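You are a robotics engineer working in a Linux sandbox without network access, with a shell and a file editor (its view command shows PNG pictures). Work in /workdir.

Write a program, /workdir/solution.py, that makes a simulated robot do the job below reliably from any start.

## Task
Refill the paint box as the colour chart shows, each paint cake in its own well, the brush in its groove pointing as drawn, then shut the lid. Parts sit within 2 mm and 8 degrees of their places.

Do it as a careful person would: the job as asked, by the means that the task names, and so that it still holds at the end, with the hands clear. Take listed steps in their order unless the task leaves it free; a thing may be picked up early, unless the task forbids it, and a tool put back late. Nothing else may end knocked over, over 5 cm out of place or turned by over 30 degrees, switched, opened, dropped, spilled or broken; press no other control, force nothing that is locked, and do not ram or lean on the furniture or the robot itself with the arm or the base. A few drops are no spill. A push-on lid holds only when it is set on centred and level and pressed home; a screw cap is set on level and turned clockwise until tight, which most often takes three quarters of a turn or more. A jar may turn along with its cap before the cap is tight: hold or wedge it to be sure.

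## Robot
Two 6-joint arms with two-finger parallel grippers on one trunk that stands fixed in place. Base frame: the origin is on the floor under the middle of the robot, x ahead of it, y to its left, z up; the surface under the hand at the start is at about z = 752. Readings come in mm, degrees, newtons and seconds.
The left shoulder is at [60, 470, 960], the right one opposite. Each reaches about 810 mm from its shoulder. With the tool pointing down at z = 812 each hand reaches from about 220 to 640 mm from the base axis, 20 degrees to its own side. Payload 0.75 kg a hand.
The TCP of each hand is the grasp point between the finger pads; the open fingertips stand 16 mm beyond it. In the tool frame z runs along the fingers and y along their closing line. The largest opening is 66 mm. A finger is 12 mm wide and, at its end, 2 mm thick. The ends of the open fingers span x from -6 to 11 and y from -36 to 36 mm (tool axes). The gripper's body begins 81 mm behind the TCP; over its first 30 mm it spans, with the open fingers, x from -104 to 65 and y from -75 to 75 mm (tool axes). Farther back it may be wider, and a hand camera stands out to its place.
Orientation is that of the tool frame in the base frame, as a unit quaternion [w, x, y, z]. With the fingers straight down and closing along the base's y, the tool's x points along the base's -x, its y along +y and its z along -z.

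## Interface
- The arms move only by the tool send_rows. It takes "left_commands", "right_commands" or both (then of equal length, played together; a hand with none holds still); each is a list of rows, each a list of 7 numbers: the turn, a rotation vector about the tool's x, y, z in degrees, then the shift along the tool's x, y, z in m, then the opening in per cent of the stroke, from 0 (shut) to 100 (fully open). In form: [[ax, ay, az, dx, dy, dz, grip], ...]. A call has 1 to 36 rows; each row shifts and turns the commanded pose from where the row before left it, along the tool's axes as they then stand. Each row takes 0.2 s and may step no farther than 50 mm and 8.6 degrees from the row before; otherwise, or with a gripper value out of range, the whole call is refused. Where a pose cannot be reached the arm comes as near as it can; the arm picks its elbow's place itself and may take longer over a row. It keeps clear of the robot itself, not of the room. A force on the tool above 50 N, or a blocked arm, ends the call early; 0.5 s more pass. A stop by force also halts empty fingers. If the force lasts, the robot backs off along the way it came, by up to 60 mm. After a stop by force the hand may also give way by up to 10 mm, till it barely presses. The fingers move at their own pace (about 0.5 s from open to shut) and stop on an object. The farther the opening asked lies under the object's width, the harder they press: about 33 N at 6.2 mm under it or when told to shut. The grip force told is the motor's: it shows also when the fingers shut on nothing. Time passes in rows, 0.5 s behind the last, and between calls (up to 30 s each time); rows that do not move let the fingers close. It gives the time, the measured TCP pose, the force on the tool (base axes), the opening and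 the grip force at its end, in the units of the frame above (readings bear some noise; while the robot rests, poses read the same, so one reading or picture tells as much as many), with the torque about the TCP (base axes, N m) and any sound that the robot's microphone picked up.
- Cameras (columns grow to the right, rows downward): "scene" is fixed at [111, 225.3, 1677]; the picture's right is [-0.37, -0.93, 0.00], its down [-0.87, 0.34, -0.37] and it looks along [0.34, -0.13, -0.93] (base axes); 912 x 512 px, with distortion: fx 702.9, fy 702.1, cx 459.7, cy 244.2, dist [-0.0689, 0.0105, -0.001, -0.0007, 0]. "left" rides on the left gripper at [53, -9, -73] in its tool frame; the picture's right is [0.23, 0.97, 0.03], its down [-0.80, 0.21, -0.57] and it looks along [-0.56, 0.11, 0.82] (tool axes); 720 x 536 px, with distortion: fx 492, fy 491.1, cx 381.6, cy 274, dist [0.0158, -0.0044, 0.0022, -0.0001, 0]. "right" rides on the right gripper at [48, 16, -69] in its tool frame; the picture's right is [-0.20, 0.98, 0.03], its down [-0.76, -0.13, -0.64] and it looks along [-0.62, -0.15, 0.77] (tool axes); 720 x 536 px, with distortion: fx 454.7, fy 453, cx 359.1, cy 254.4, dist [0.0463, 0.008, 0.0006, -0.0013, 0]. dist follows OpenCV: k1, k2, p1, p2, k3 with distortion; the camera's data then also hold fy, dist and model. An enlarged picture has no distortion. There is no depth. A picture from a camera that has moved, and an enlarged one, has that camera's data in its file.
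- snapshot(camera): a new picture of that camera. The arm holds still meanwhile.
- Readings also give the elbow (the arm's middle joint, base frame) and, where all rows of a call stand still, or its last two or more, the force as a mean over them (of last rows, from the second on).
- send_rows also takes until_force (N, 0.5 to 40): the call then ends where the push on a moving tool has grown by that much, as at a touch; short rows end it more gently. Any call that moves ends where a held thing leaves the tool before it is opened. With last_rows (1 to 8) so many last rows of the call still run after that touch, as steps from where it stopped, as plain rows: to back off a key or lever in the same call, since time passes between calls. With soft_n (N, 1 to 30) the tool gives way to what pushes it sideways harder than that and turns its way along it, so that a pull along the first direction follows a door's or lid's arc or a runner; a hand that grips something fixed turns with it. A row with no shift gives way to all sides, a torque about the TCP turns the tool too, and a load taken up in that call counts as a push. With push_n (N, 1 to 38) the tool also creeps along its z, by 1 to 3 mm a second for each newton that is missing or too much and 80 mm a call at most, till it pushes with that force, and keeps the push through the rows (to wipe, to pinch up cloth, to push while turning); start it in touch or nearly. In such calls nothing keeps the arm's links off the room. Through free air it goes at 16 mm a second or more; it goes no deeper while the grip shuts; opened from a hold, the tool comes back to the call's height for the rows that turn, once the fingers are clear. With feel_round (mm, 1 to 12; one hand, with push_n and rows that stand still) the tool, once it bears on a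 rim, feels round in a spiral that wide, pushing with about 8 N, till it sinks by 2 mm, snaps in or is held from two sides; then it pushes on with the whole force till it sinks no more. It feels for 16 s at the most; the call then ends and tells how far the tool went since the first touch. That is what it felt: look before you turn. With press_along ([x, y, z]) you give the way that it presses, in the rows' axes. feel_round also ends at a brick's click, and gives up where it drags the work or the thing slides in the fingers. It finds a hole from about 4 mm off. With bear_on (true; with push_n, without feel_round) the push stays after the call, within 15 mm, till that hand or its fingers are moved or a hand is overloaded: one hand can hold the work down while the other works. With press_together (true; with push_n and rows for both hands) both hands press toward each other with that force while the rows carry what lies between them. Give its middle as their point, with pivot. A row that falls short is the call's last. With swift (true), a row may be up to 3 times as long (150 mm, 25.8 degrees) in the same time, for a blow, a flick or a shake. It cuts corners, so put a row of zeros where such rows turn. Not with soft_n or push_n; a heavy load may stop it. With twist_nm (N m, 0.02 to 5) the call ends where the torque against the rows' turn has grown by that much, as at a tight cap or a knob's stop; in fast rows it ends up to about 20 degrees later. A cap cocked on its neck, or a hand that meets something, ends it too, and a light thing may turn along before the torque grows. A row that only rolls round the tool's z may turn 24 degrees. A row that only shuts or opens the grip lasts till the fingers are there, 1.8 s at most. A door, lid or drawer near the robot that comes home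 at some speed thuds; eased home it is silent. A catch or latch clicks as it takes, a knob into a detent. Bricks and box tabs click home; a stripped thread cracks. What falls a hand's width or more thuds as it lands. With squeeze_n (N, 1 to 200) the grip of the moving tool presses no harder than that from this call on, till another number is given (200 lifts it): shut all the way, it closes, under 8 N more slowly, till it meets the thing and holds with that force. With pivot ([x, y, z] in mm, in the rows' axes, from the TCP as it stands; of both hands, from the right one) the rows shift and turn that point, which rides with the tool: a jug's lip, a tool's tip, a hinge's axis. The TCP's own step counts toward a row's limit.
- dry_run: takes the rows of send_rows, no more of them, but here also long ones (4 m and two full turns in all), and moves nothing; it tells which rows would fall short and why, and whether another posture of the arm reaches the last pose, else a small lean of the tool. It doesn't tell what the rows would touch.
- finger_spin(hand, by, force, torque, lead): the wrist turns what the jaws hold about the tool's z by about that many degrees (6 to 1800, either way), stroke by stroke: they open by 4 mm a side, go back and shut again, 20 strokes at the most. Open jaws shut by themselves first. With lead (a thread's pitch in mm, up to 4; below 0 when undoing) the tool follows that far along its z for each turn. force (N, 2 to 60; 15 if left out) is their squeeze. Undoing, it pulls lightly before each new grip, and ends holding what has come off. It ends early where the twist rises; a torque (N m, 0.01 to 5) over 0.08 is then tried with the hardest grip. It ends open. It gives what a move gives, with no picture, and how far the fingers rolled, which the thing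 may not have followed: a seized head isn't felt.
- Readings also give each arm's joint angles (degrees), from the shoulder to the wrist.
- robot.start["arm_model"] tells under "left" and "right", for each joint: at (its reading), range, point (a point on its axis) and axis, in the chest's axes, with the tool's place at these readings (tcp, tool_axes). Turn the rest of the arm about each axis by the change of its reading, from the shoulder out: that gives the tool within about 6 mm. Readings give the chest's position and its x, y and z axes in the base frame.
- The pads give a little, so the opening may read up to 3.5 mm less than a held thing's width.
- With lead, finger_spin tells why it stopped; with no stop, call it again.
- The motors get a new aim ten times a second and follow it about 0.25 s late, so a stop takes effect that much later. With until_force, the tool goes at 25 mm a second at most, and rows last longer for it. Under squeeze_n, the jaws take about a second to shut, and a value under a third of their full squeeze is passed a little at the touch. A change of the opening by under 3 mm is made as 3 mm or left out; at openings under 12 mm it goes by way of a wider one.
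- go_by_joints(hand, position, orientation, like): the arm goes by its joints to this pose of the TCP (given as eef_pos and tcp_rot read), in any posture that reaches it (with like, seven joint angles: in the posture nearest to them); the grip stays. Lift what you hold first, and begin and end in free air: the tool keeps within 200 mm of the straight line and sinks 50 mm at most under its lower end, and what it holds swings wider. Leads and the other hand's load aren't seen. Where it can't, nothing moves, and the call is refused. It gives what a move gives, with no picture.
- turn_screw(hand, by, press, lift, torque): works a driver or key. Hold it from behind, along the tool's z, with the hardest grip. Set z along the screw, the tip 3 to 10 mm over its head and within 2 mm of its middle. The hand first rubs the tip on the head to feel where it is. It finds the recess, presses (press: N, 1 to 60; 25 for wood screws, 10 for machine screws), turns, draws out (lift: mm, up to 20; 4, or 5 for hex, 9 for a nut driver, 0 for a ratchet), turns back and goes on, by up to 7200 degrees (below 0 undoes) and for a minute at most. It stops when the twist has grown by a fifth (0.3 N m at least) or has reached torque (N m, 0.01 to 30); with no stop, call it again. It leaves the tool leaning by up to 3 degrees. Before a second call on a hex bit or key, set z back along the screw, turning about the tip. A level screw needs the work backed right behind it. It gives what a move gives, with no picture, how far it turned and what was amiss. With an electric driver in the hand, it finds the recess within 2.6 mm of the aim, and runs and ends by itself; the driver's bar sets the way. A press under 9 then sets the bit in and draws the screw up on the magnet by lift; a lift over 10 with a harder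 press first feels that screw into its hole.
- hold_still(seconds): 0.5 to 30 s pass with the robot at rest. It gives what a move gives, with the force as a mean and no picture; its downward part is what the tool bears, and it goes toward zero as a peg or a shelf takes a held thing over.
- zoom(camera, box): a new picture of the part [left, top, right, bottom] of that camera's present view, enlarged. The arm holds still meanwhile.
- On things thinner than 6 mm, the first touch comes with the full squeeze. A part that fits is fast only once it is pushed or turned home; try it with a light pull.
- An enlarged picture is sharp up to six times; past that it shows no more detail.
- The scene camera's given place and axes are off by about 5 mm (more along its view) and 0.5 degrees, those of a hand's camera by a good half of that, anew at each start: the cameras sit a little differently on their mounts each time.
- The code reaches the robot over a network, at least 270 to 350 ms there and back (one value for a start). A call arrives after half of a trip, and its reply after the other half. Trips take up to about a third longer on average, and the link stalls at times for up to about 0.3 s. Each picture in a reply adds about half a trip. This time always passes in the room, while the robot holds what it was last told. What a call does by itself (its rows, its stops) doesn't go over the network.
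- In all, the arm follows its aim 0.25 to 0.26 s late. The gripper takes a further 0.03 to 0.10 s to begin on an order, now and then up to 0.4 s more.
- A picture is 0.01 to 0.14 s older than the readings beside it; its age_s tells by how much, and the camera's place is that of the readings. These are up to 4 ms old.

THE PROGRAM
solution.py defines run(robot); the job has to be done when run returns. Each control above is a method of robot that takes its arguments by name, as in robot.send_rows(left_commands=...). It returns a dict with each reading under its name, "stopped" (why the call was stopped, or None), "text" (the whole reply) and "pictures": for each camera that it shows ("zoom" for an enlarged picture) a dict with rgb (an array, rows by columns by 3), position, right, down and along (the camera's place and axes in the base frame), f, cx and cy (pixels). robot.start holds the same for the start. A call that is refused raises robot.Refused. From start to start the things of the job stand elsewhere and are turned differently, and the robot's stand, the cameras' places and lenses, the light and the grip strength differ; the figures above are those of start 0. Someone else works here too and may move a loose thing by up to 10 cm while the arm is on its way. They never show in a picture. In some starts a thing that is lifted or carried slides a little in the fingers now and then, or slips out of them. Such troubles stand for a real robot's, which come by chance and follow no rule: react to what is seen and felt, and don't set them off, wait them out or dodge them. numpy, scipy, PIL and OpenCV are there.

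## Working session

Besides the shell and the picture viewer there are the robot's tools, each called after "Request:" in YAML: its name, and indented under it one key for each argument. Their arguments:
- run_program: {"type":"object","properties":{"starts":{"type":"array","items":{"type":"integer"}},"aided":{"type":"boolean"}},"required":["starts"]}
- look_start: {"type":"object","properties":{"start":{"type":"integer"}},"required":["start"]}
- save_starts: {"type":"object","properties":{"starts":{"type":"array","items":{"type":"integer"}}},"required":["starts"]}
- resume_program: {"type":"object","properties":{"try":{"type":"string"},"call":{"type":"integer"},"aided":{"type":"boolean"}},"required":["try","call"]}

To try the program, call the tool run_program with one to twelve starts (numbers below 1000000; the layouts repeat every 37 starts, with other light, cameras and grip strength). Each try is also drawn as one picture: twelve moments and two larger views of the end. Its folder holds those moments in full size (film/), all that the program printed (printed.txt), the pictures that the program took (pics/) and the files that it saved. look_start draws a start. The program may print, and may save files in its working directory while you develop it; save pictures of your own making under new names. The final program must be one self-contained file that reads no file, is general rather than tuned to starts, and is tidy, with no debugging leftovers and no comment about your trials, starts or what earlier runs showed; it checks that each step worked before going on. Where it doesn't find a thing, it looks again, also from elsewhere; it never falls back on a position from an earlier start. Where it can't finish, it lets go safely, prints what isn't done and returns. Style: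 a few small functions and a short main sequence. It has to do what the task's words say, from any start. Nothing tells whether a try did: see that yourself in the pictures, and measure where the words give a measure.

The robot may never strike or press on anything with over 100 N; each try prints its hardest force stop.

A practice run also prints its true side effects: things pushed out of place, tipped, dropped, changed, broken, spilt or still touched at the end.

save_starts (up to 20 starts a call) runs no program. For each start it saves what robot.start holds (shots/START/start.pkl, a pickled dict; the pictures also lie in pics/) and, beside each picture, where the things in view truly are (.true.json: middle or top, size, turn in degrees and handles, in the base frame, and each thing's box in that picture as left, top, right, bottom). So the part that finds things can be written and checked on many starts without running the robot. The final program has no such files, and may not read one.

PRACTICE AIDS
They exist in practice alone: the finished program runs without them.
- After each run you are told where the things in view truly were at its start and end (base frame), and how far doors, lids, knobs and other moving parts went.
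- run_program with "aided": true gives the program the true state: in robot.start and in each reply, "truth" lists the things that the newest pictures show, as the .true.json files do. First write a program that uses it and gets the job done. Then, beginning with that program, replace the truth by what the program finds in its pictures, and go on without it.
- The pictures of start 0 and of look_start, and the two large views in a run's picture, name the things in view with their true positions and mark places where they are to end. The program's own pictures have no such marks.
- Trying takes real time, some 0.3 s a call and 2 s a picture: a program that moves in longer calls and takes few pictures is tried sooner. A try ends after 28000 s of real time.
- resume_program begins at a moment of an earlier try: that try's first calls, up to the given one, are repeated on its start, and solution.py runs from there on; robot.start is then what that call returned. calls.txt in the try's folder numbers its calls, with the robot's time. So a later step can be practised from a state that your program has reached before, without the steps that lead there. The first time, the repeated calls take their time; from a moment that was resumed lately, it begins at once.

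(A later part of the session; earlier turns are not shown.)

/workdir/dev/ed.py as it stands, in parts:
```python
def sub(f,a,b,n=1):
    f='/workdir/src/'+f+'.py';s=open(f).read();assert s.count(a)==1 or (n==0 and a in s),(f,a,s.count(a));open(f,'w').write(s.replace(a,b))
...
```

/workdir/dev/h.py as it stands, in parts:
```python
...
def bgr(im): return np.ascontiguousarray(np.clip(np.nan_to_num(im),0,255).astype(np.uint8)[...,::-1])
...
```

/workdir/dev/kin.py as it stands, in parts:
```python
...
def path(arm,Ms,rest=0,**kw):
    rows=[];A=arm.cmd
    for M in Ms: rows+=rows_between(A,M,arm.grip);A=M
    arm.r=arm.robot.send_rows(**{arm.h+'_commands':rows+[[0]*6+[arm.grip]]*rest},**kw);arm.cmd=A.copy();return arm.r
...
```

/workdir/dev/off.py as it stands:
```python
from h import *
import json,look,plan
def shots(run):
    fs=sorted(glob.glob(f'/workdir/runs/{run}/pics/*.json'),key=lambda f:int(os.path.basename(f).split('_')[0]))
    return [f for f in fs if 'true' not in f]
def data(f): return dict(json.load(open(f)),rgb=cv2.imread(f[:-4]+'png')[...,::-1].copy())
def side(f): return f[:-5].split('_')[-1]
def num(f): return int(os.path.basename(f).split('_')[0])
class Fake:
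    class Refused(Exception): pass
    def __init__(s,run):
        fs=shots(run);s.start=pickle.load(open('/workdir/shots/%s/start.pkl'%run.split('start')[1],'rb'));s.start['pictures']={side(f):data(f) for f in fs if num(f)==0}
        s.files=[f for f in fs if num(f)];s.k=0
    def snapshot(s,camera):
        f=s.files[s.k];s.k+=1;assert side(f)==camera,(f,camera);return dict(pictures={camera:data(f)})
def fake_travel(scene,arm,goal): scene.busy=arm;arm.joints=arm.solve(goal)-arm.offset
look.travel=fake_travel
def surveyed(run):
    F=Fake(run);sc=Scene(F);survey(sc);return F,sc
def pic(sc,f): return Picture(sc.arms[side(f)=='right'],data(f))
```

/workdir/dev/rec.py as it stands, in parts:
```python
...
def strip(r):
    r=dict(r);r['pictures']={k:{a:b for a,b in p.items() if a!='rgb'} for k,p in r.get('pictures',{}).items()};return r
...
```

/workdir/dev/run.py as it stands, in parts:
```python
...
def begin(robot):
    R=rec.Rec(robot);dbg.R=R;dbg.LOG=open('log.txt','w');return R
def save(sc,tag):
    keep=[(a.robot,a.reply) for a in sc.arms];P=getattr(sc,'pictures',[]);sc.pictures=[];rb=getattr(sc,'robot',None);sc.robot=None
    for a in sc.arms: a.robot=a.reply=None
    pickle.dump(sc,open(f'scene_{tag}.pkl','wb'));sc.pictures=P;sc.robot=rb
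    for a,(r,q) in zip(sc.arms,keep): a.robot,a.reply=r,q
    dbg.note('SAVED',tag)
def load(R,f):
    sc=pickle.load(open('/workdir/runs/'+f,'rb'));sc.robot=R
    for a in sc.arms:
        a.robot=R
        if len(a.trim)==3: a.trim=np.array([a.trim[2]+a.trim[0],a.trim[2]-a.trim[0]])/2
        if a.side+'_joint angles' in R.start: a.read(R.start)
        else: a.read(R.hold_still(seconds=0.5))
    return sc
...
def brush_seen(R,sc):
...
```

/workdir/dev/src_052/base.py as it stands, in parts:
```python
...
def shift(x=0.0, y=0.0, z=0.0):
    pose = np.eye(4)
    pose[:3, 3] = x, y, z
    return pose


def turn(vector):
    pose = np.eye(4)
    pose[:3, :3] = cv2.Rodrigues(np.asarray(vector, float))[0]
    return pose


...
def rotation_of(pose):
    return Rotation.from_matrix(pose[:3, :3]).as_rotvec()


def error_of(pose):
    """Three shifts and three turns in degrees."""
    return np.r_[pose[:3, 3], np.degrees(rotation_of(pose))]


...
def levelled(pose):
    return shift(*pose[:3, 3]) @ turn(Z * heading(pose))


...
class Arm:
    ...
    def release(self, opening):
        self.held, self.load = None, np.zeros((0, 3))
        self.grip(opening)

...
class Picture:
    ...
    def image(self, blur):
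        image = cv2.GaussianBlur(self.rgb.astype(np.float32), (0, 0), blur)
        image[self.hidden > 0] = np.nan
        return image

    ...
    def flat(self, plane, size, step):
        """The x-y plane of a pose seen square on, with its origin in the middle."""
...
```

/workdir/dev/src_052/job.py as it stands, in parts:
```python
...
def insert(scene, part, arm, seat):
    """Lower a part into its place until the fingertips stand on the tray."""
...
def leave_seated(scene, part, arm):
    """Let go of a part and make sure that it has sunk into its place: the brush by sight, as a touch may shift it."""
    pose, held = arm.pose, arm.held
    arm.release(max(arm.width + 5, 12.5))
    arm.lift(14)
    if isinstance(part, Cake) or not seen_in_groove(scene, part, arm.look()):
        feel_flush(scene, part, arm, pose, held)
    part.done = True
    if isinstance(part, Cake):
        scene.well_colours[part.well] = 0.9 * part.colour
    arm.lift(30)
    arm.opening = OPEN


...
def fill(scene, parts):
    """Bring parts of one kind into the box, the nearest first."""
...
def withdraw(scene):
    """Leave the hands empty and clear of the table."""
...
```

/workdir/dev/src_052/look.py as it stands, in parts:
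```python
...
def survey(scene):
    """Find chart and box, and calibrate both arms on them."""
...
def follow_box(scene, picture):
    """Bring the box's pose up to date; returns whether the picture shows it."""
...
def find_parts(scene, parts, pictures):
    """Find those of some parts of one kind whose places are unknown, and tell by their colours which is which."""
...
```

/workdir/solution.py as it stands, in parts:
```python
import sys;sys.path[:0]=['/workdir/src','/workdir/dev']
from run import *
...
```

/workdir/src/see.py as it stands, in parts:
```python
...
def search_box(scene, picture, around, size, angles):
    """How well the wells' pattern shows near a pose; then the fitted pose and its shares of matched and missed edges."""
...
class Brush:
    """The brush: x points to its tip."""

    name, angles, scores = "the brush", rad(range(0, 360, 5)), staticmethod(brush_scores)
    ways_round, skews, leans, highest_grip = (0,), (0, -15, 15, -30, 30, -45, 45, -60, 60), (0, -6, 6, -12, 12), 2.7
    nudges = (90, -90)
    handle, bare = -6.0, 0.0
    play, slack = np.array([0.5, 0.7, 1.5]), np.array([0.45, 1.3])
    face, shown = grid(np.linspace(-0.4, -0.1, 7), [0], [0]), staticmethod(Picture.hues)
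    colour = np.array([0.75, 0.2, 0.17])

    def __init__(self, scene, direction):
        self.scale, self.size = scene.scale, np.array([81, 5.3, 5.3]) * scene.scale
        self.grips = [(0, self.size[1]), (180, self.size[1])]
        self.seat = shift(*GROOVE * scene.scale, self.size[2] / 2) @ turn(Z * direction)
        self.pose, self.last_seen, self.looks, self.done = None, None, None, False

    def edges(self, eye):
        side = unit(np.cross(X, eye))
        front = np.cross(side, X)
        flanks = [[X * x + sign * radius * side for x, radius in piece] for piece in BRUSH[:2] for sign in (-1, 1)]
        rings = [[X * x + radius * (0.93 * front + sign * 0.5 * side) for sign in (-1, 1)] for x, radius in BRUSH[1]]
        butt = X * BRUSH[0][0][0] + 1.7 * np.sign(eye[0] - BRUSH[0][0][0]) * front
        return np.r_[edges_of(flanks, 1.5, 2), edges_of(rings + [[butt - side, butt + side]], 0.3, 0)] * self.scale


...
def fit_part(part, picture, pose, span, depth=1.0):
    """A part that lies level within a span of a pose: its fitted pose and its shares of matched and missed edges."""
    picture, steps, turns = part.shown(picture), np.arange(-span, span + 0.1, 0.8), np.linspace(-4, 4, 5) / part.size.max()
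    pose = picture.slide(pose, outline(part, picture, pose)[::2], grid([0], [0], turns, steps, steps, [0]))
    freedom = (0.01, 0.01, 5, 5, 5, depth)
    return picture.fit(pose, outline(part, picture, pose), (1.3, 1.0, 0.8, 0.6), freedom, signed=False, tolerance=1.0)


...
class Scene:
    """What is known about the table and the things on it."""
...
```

View /workdir/v.png

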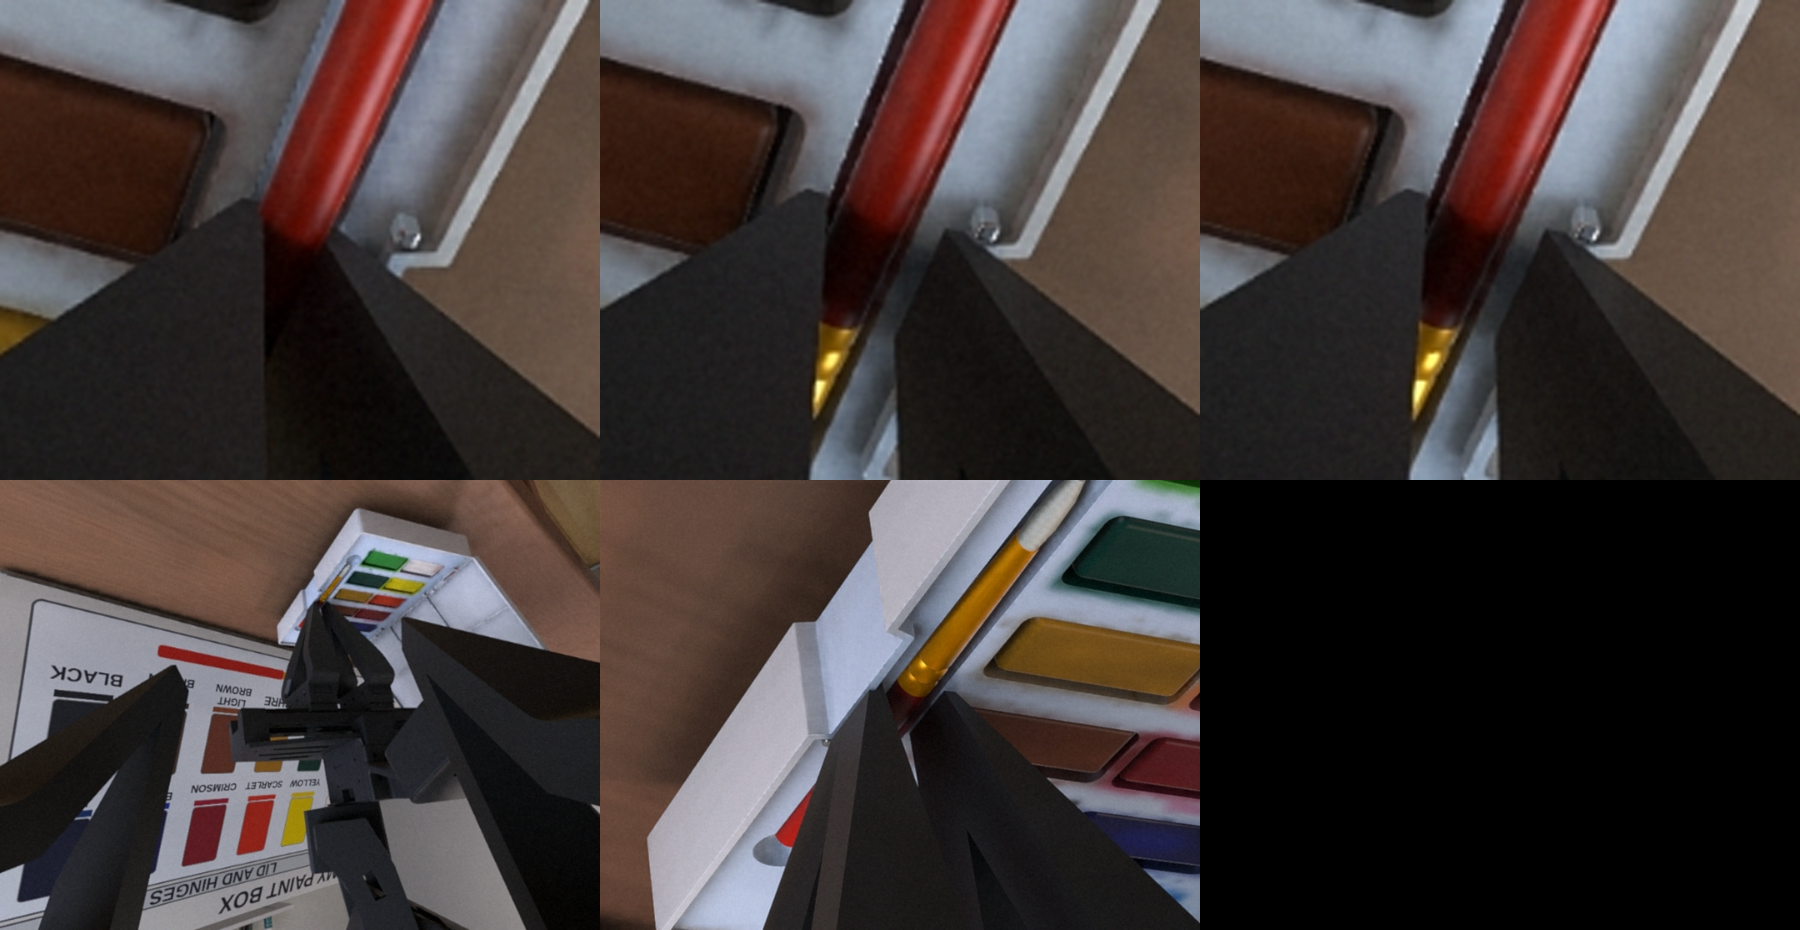

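```bash
cd /workdir && cat > dev/vrel.py <<'E'
from off import *
for m in(look,see,base): m.note=lambda *a:None
ims=[]
for arg in sys.argv[1:]:
    run,after=arg.split(':');after=int(after)
    sc=pickle.load(open(f'/workdir/runs/{run}/surveyed.pkl','rb'));sc.well_colours=np.array([.9*p.colour for p in sc.parts[:12]]);B=sc.parts[-1]
    fs=[f for f in shots(run) if num(f)<=after][-3:][::-1];row=[];out=[]
    for f,w,z in zip(fs,(66,12.5,4),(-4.3,-4.3,0.)):
        sc.arms[side(f)=='right'].width=w;p=pic(sc,f)
        if w==66: sc.box=search_box(sc,p,levelled(sc.box),(420,380),range(-40,41,8))[1]
        b0=sc.box;ok=follow_box(sc,p)
        q,mm,_=fit_part(B,p,sc.box@shift(z=z)@B.seat,4,.05);e=error_of(inv(sc.box@shift(*B.seat[:3,3]))@q@inv(turn(rotation_of(B.seat))))
        out.append('x %.1f y %.1f m%.2f'%(e[0],e[1],mm))
        p.hidden[:]=0;p.image.cache_clear()
        im=bgr(p.flat(sc.box@shift(0,-37.5*sc.scale,z+2.65),np.array([110.1,12.1])*sc.scale,.1*sc.scale)[::-1]);cv2.putText(im,run[9:]+' %d'%num(f),(3,15),0,.5,(0,0,255),1)
        for x in (40.85,.7,-28.2): u=int(550+10*(x+B.seat[0,3]));cv2.line(im,(u,0),(u,25),(0,255,0));cv2.line(im,(u,95),(u,120),(0,255,0))
        row.append(im[:120,:1100])
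    print(run,' | '.join(out),'box moved',-error_of(inv(b0)@sc.box)[[0,1,5]],'tool z',(inv(sc.box)@p.tool)[:2,2],'cam x %.0f'%(inv(sc.box)@p.pose)[0,3]);ims.append(np.vstack(row[1:]))
n=(len(ims)+1)//2;ims+=[0*ims[0]]*(2*n-len(ims))
cv2.imwrite('/workdir/v.png',cv2.resize(np.hstack([np.vstack(ims[:n]),np.vstack(ims[n:])]),None,fx=.8,fy=.8,interpolation=cv2.INTER_AREA))
E
python dev/vrel.py 052_start417:942 052_start419:876 052_start438:857 052_start436:829 052_start441:610 052_start413:716
```

```text
052_start417 x -1.8 y 1.0 m0.75 | x -1.8 y 1.1 m0.55 | x -0.3 y -1.6 m0.31 box moved [0.92 1.69 0.02] tool z [ 0.00 -0.21] cam x -35
052_start419 x -2.9 y -0.1 m0.77 | x -2.4 y -0.5 m0.78 | x -0.3 y 1.1 m0.40 box moved [ 0.21 -2.40  0.07] tool z [-0.00  0.01] cam x 54
052_start438 x -2.3 y -0.6 m0.86 | x -2.4 y -1.3 m0.85 | x -0.0 y 0.3 m0.39 box moved [ 0.50 -2.54  0.23] tool z [ 0.01 -0.00] cam x 48
052_start436 x 0.8 y -0.3 m0.78 | x 0.2 y -0.9 m0.63 | x -0.0 y -0.4 m0.33 box moved [ 0.72 -1.62 -0.08] tool z [-0.37 -0.00] cam x 87
052_start441 x 0.7 y 0.0 m0.98 | x 0.2 y -0.3 m0.44 | x 0.1 y -0.3 m0.22 box moved [-0.03 -4.08  0.54] tool z [-0.00 -0.00] cam x -43
052_start413 x -0.2 y 0.1 m0.88 | x -0.1 y 0.2 m0.52 | x 0.1 y -0.8 m0.34 box moved [ 0.24 -3.40  0.04] tool z [-0.00 -0.00] cam x 49
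```

View /workdir/v.png

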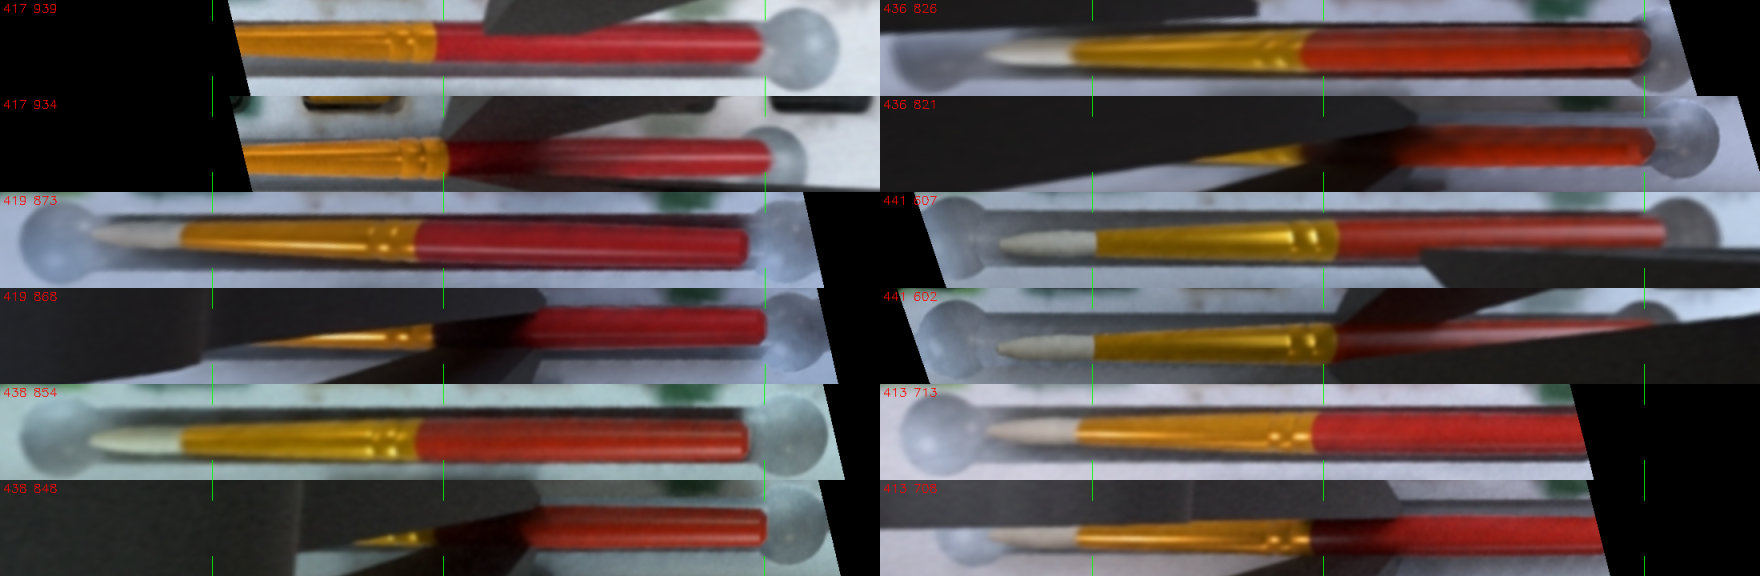

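```bash
cd /workdir && cat > /tmp/e.py <<'E'
import sys;sys.path.insert(0,'/workdir/dev')
from ed import *
sub('see','''    handle, bare = -6.0, 0.0''','''    handle, bare = -21.0, 0.0  # held in the middle, it would leave the fingers no room to open beside the box's catch''')
sub('job','''    arm.release(max(arm.width + 5, 12.5))''','''    arm.release(arm.width + 5)''')
E
grep -q "21.0, 0.0" src/see.py || python /tmp/e.py
cat > dev/drv_brush.py <<'E'
import sys;sys.path[:0]=['/workdir/src','/workdir/dev']
from run import *
def run(robot):
    R=begin(robot);sc=Scene(R);survey(sc);b=sc.parts[-1];find_parts(sc,[b],sc.pictures);find_parts(sc,sc.parts[:-1],sc.pictures);save(sc,'found')
    f=job.leave_seated
    def g(sc,p,arm):
        save(sc,'pressed');b0=sc.box;f(sc,p,arm);print('box moved',error_of(inv(b0)@sc.box)[:3].round(1),'width',arm.width)
    job.leave_seated=g
    fill(sc,[b]);brush_seen(R,sc);withdraw(sc)
    print(''.join(l[:70].strip()+'\n' for l in open('log.txt') if any(k in l for k in('CARRY','PRESSED','GROOVE','BRUSHSEEN','FLUSH'))),end='')
E
cp dev/drv_brush.py solution.py
```

```text
(no output)
```

Request:
run_program:
  starts: [419,438,417,420,378]
  aided: true

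```text
start 419: the program ran to its end; ended at 211 s after 97 calls; force stops 0; side effects: none; picture: runs/055_start419/film.png
truly, at the start (base frame, mm): watercolour paint box middle [483.0, 65.0, 758.0], turned 43.0 degrees; light green paint cake middle [546.0, -97.0, 753.0], turned 169.0 degrees; white paint cake middle [374.0, -227.0, 753.0], turned -145.0 degrees; dark green paint cake middle [410.0, -114.0, 753.0], turned -62.0 degrees; yellow paint cake middle [434.0, -147.0, 753.0], turned 89.0 degrees; ochre paint cake middle [496.0, -73.0, 753.0], turned 121.0 degrees; scarlet paint cake middle [531.0, -129.0, 753.0], turned 73.0 degrees; light brown paint cake middle [425.0, -24.0, 753.0], turned -21.0 degrees; crimson paint cake middle [475.0, -263.0, 753.0], turned 85.0 degrees; dark brown paint cake middle [511.0, -280.0, 753.0], turned -4.0 degrees; bright blue paint cake middle [376.0, -174.0, 753.0], turned -158.0 degrees; black paint cake middle [511.0, -220.0, 753.0], turned 48.0 degrees; dark blue paint cake middle [482.0, -118.0, 753.0], turned 175.0 degrees; pocket paintbrush middle [461.0, 221.0, 752.0], turned 60.0 degrees; paint box lid middle [531.0, 13.0, 802.0], turned to 122.0 degrees (shut 0.0, open 122.0)
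truly, at the end (base frame, mm): watercolour paint box middle [483.0, 64.0, 758.0], turned 43.0 degrees; white paint cake middle [374.0, -227.0, 753.0], turned -145.0 degrees; dark green paint cake middle [410.0, -114.0, 753.0], turned -62.0 degrees; yellow paint cake middle [434.0, -147.0, 753.0], turned 89.0 degrees; ochre paint cake middle [496.0, -73.0, 753.0], turned 121.0 degrees; scarlet paint cake middle [531.0, -129.0, 753.0], turned 73.0 degrees; light brown paint cake middle [425.0, -24.0, 753.0], turned -21.0 degrees; crimson paint cake middle [475.0, -263.0, 753.0], turned 85.0 degrees; bright blue paint cake middle [376.0, -174.0, 753.0], turned -158.0 degrees; black paint cake middle [511.0, -220.0, 753.0], turned 48.0 degrees; dark blue paint cake middle [482.0, -118.0, 753.0], turned 175.0 degrees; pocket paintbrush middle [460.0, 88.0, 763.0], turned 45.0 degrees; rinsing bowl middle [571.0, -514.0, 781.0], turned -63.0 degrees; sponge middle [636.0, -379.0, 767.0]
truly, parts that move: paint box lid turns from 0 (shut) to 122 (open) degrees: 122 at the start, 122 to 122 on the way, 122 at the end
box moved [ 0.60 -0.90 -0.10] width 9.4
58 CARRY the brush 0.00 left 5.12 0.00 True [-0.00 -0.00 0.00] 0.00 0.
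81   PRESSED [0.47 0.55 -2.76] 0.12 0.57 [0.17 0.19]
86   PRESSED [0.39 0.44 -2.71] 0.29 0.57 [0.30 0.35]
91   GROOVE [-0.31 0.55 0.03 0.00 -0.00 1.64] 0.43
96 BRUSHSEEN [0.57 -38.62 -1.61] [0.41 -37.95 -1.18]

start 438: the program ran to its end; ended at 517 s after 216 calls; force stops 0; side effects: none; picture: runs/055_start438/film.png
truly, at the start (base frame, mm): watercolour paint box middle [458.0, 267.0, 767.0], turned 173.0 degrees; light green paint cake middle [412.0, -82.0, 762.0], turned -70.0 degrees; white paint cake middle [570.0, -109.0, 762.0], turned 179.0 degrees; dark green paint cake middle [478.0, -144.0, 762.0], turned -92.0 degrees; yellow paint cake middle [484.0, 104.0, 762.0], turned 4.0 degrees; ochre paint cake middle [490.0, -41.0, 762.0], turned 47.0 degrees; scarlet paint cake middle [407.0, 66.0, 762.0], turned 147.0 degrees; light brown paint cake middle [537.0, 49.0, 762.0], turned 98.0 degrees; crimson paint cake middle [424.0, -131.0, 762.0], turned -113.0 degrees; dark brown paint cake middle [448.0, 31.0, 762.0], turned -8.0 degrees; bright blue paint cake middle [491.0, -90.0, 762.0], turned 77.0 degrees; black paint cake middle [534.0, -95.0, 762.0], turned -151.0 degrees; dark blue paint cake middle [564.0, -45.0, 762.0], turned 123.0 degrees; paint box lid middle [468.0, 341.0, 814.0], turned to 122.0 degrees (shut 0.0, open 122.0); colour chart middle [672.0, 198.0, 893.0], turned -89.0 degrees
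truly, at the end (base frame, mm): watercolour paint box middle [459.0, 255.0, 767.0], turned 173.0 degrees; light green paint cake middle [412.0, -82.0, 762.0], turned -70.0 degrees; white paint cake middle [570.0, -109.0, 762.0], turned 179.0 degrees; dark green paint cake middle [478.0, -144.0, 762.0], turned -92.0 degrees; yellow paint cake middle [484.0, 104.0, 762.0], turned 4.0 degrees; ochre paint cake middle [490.0, -41.0, 762.0], turned 47.0 degrees; scarlet paint cake middle [407.0, 66.0, 762.0], turned 147.0 degrees; light brown paint cake middle [537.0, 49.0, 762.0], turned 98.0 degrees; crimson paint cake middle [424.0, -131.0, 762.0], turned -113.0 degrees; dark brown paint cake middle [448.0, 31.0, 762.0], turned -8.0 degrees; bright blue paint cake middle [491.0, -90.0, 762.0], turned 77.0 degrees; black paint cake middle [534.0, -95.0, 762.0], turned -151.0 degrees; dark blue paint cake middle [564.0, -45.0, 762.0], turned 123.0 degrees; paint box lid middle [468.0, 329.0, 814.0], turned to 122.0 degrees (shut 0.0, open 122.0)
truly, parts that move: paint box lid turns from 0 (shut) to 122 (open) degrees: 122 at the start, 122 to 122 on the way, 122 at the end
Trying again: the brush was not gripped
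Trying again: the brush was not gripped
Trying again: the brush was not gripped
Trying again: the brush was not gripped
Trying again: the brush was not gripped
Trying again: the brush was not gripped
72 CARRY the brush 8.76 left 5.41 32.00 False [0.00 0.00 45.00] 12.38
95 CARRY the brush 9.76 left 5.41 32.00 False [0.00 0.00 45.00] 14.38
118 CARRY the brush 10.78 left 5.41 -40.00 False [-0.00 0.00 45.00] 15
140 CARRY the brush 10.60 left 5.41 -40.00 False [-0.00 -0.00 45.00] 1
162 CARRY the brush 12.46 left 5.41 -40.00 False [0.00 0.00 45.00] 19.
194 CARRY the brush 8.30 left 5.41 -32.00 False [-0.00 -0.00 45.00] 11
214 BRUSHSEEN [-4.14 -28.39 -1.38] [10.82 -46.43 -1.46]

start 417: the program ran to its end; ended at 255 s after 114 calls; force stops 0; side effects: none; picture: runs/055_start417/film.png
truly, at the start (base frame, mm): watercolour paint box middle [539.0, 110.0, 757.0], turned -114.0 degrees; light green paint cake middle [492.0, -142.0, 752.0], turned 54.0 degrees; white paint cake middle [377.0, -154.0, 752.0], turned 12.0 degrees; dark green paint cake middle [431.0, -56.0, 752.0], turned 174.0 degrees; yellow paint cake middle [495.0, -99.0, 752.0], turned 24.0 degrees; ochre paint cake middle [517.0, -207.0, 752.0], turned -59.0 degrees; scarlet paint cake middle [471.0, -41.0, 752.0], turned 152.0 degrees; light brown paint cake middle [360.0, -207.0, 752.0], turned 174.0 degrees; crimson paint cake middle [469.0, -218.0, 752.0], turned -107.0 degrees; dark brown paint cake middle [447.0, -114.0, 752.0], turned 88.0 degrees; bright blue paint cake middle [518.0, -44.0, 752.0], turned 104.0 degrees; black paint cake middle [415.0, -213.0, 752.0], turned 45.0 degrees; dark blue paint cake middle [516.0, -281.0, 752.0], turned -86.0 degrees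; pocket paintbrush middle [537.0, 235.0, 751.0], turned 147.0 degrees; paint box lid middle [472.0, 139.0, 803.0], turned to 122.0 degrees (shut 0.0, open 122.0)
truly, at the end (base frame, mm): watercolour paint box middle [534.0, 112.0, 757.0], turned -112.0 degrees; light green paint cake middle [492.0, -142.0, 752.0], turned 54.0 degrees; white paint cake middle [377.0, -154.0, 752.0], turned 12.0 degrees; dark green paint cake middle [431.0, -56.0, 752.0], turned 174.0 degrees; yellow paint cake middle [495.0, -99.0, 752.0], turned 24.0 degrees; ochre paint cake middle [517.0, -207.0, 752.0], turned -59.0 degrees; scarlet paint cake middle [471.0, -41.0, 752.0], turned 152.0 degrees; light brown paint cake middle [360.0, -207.0, 752.0], turned 174.0 degrees; crimson paint cake middle [469.0, -218.0, 752.0], turned -107.0 degrees; dark brown paint cake middle [447.0, -114.0, 752.0], turned 88.0 degrees; bright blue paint cake middle [518.0, -44.0, 752.0], turned 104.0 degrees; black paint cake middle [415.0, -213.0, 752.0], turned 45.0 degrees; dark blue paint cake middle [516.0, -281.0, 752.0], turned -86.0 degrees; pocket paintbrush middle [565.0, 98.0, 762.0], turned -113.0 degrees; sponge middle [593.0, -447.0, 767.0]; rinsing bowl middle [597.0, -602.0, 778.0], turned -62.0 degrees
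truly, parts that move: paint box lid turns from 0 (shut) to 122 (open) degrees: 122 at the start, 122 to 122 on the way, 122 at the end
box moved [-0.60  4.00  0.30] width 9.9
68 CARRY the brush 5.03 left 5.28 0.00 True [-0.00 -0.00 -0.00] 0.00 5
102   PRESSED [0.02 -0.32 -2.47] 0.06 0.62 [0.01 -0.11]
107   GROOVE [0.73 0.60 -0.07 -0.00 -0.00 0.56] 0.44
113 BRUSHSEEN [-1.19 -38.08 -2.14] [-1.22 -38.12 -1.89]

start 420: the program ran to its end; ended at 237 s after 106 calls; force stops 0; side effects: none; picture: runs/055_start420/film.png
truly, at the start (base frame, mm): watercolour paint box middle [388.0, 144.0, 762.0], turned -159.0 degrees; light green paint cake middle [504.0, -155.0, 757.0], turned 10.0 degrees; white paint cake middle [453.0, 37.0, 757.0], turned 92.0 degrees; dark green paint cake middle [379.0, -228.0, 757.0], turned 81.0 degrees; yellow paint cake middle [342.0, -97.0, 757.0], turned 163.0 degrees; ochre paint cake middle [371.0, -59.0, 757.0], turned 33.0 degrees; scarlet paint cake middle [372.0, 9.0, 757.0], turned -59.0 degrees; light brown paint cake middle [332.0, 24.0, 757.0], turned 156.0 degrees; crimson paint cake middle [377.0, -154.0, 757.0], turned -149.0 degrees; dark brown paint cake middle [468.0, -137.0, 757.0], turned 178.0 degrees; bright blue paint cake middle [496.0, -93.0, 757.0], turned 48.0 degrees; black paint cake middle [422.0, -164.0, 757.0], turned -158.0 degrees; dark blue paint cake middle [334.0, -46.0, 757.0], turned 17.0 degrees; pocket paintbrush middle [407.0, 357.0, 755.0], turned 32.0 degrees; paint box lid middle [363.0, 210.0, 806.0], turned to 122.0 degrees (shut 0.0, open 122.0); colour chart middle [592.0, 146.0, 888.0], turned -87.0 degrees
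truly, at the end (base frame, mm): watercolour paint box middle [390.0, 141.0, 762.0], turned -159.0 degrees; light green paint cake middle [504.0, -155.0, 757.0], turned 10.0 degrees; white paint cake middle [453.0, 37.0, 757.0], turned 92.0 degrees; dark green paint cake middle [379.0, -228.0, 757.0], turned 81.0 degrees; yellow paint cake middle [342.0, -97.0, 757.0], turned 163.0 degrees; ochre paint cake middle [371.0, -59.0, 757.0], turned 33.0 degrees; scarlet paint cake middle [372.0, 9.0, 757.0], turned -59.0 degrees; light brown paint cake middle [332.0, 24.0, 757.0], turned 156.0 degrees; crimson paint cake middle [377.0, -154.0, 757.0], turned -149.0 degrees; dark brown paint cake middle [468.0, -137.0, 757.0], turned 178.0 degrees; bright blue paint cake middle [496.0, -93.0, 757.0], turned 48.0 degrees; black paint cake middle [422.0, -164.0, 757.0], turned -158.0 degrees; dark blue paint cake middle [334.0, -46.0, 757.0], turned 17.0 degrees; pocket paintbrush middle [402.0, 111.0, 766.0], turned -160.0 degrees; paint box lid middle [365.0, 207.0, 806.0], turned to 122.0 degrees (shut 0.0, open 122.0); rinsing bowl middle [604.0, -465.0, 785.0], turned -89.0 degrees
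truly, parts that move: paint box lid turns from 0 (shut) to 122 (open) degrees: 122 at the start, 122 to 122 on the way, 122 at the end
box moved [ 0.80 -1.60  0.20] width 0.0
66 CARRY the brush 0.00 left 5.12 0.00 True [0.00 0.00 0.00] 0.00 0.00
90   PRESSED [-0.00 0.11 -2.87] 0.54 0.69 [-0.00 0.04]
95   GROOVE [0.12 1.07 -0.00 0.00 -0.00 2.69] 0.21
99   FLUSH 1.46 0.00 [0.72 -0.79 1.20]
105 BRUSHSEEN [0.47 -37.85 -1.41] [0.61 -37.61 -1.37]

start 378: the program ran to its end; ended at 264 s after 117 calls; force stops 0; side effects: none; picture: runs/055_start378/film.png
truly, at the start (base frame, mm): watercolour paint box middle [442.0, 174.0, 753.0], turned -67.0 degrees; light green paint cake middle [388.0, -167.0, 747.0], turned 1.0 degrees; white paint cake middle [333.0, -107.0, 747.0], turned -168.0 degrees; dark green paint cake middle [401.0, -105.0, 747.0], turned -13.0 degrees; yellow paint cake middle [326.0, 9.0, 747.0], turned -11.0 degrees; ochre paint cake middle [483.0, -41.0, 747.0], turned 164.0 degrees; scarlet paint cake middle [434.0, -154.0, 747.0], turned -11.0 degrees; light brown paint cake middle [361.0, -9.0, 747.0], turned -162.0 degrees; crimson paint cake middle [448.0, 55.0, 747.0], turned 166.0 degrees; dark brown paint cake middle [389.0, -62.0, 747.0], turned -106.0 degrees; bright blue paint cake middle [323.0, -49.0, 747.0], turned 61.0 degrees; black paint cake middle [479.0, -147.0, 747.0], turned -60.0 degrees; dark blue paint cake middle [449.0, -77.0, 747.0], turned -73.0 degrees; pocket paintbrush middle [500.0, 284.0, 746.0], turned -30.0 degrees; paint box lid middle [372.0, 145.0, 800.0], turned to 122.0 degrees (shut 0.0, open 122.0); colour chart middle [624.0, 133.0, 879.0], turned -98.0 degrees
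truly, at the end (base frame, mm): watercolour paint box middle [443.0, 174.0, 753.0], turned -68.0 degrees; light green paint cake middle [388.0, -167.0, 747.0], turned 1.0 degrees; white paint cake middle [333.0, -107.0, 747.0], turned -168.0 degrees; dark green paint cake middle [401.0, -105.0, 747.0], turned -13.0 degrees; yellow paint cake middle [326.0, 9.0, 747.0], turned -11.0 degrees; ochre paint cake middle [483.0, -41.0, 747.0], turned 164.0 degrees; scarlet paint cake middle [434.0, -154.0, 747.0], turned -11.0 degrees; light brown paint cake middle [361.0, -9.0, 747.0], turned -162.0 degrees; crimson paint cake middle [448.0, 55.0, 747.0], turned 166.0 degrees; dark brown paint cake middle [389.0, -62.0, 747.0], turned -106.0 degrees; bright blue paint cake middle [323.0, -49.0, 747.0], turned 61.0 degrees; black paint cake middle [479.0, -147.0, 747.0], turned -60.0 degrees; dark blue paint cake middle [449.0, -77.0, 747.0], turned -73.0 degrees; pocket paintbrush middle [475.0, 188.0, 758.0], turned -67.0 degrees; paint box lid middle [373.0, 145.0, 800.0], turned to 122.0 degrees (shut 0.0, open 122.0); rinsing bowl middle [603.0, -450.0, 775.0], turned -64.0 degrees
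truly, parts that move: paint box lid turns from 0 (shut) to 122 (open) degrees: 122 at the start, 122 to 122 on the way, 122 at the end
box moved [ 0.10 -0.90 -0.00] width 8.3
63 CARRY the brush 0.27 left 5.51 -11.00 True [0.00 0.00 0.00] 0.13 0.
88   PRESSED [-1.92 -1.53 -3.42] -0.00 1.14 [-0.67 -0.53]
97   PRESSED [-0.68 0.26 -3.18] 0.07 1.14 [-0.91 -0.44]
106   PRESSED [-0.27 -0.32 -3.33] -0.06 1.14 [-1.01 -0.55]
111   GROOVE [0.03 -0.57 -0.27 -0.00 0.00 0.14] 0.54
116 BRUSHSEEN [-0.03 -37.58 -2.20] [0.29 -37.28 -2.13]
```

```bash
cd /workdir && ls && ls dev && wc -l src/* && ls runs | tail -15
```

```text
ba0.pkl
colours.pkl
dev
mont.py
obs.pkl
odd.pkl
pics
runs
settles.npy
shots
solution.py
src
start0
t1.py
t10.py
t11.py
t11b.py
t12.py
t13.py
t14.py
t15.py
t16.py
t17.py
t18.py
t19.py
t2.py
t20.py
t21.py
t22.py
t23.py
t24.py
t25.py
t25b.py
t26.py
t27.py
t28.py
t29.py
t3.py
t30.py
t31.py
t32.py
t33.py
t34.py
t35.py
t36.py
t37.py
t38.py
t39.py
t4.py
t40.py
t41.py
t42.py
t43.py
t44.py
t45.py
t46.py
t47.py
t48.py
t49.py
t5.py
t50.py
t51.py
t52.py
t53.py
t54.py
t55.py
t56.py
t57.py
t58.py
t59.py
t6.py
t60.py
t61.py
t62.py
t63.py
t64.py
t65.py
t66.py
t67.py
t68.py
t69.py
t7.py
t70.py
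t71.py
t72.py
t73.py
t8.py
t9.py
tab.py
v
v.png
v052.png
__pycache__
boxfit.py
build.py
cam.py
costs.py
crop.py
dbg.py
drv_brush.py
drv_drag.py
drv_full.py
drv_full021.py
drv_groove.py
drv_lid.py
drv_lodged.py
drv_side.py
drv_side2.py
drv_stuck.py
ed.py
events.py
h.py
kin.py
off.py
plot.py
rec.py
run.py
solution_043.py
solution_046.py
solution_052.py
src_021
src_025
src_027
src_032
src_036
src_037
src_041
src_043
src_046
src_052
summ.py
vbrush.py
verify.py
vis.py
vis2.py
vrel.py
      0 src/__pycache__
    452 src/base.py
    349 src/job.py
    212 src/look.py
    265 src/plan.py
    344 src/see.py
   1622 totalwc: src/__pycache__: Is a directory
```

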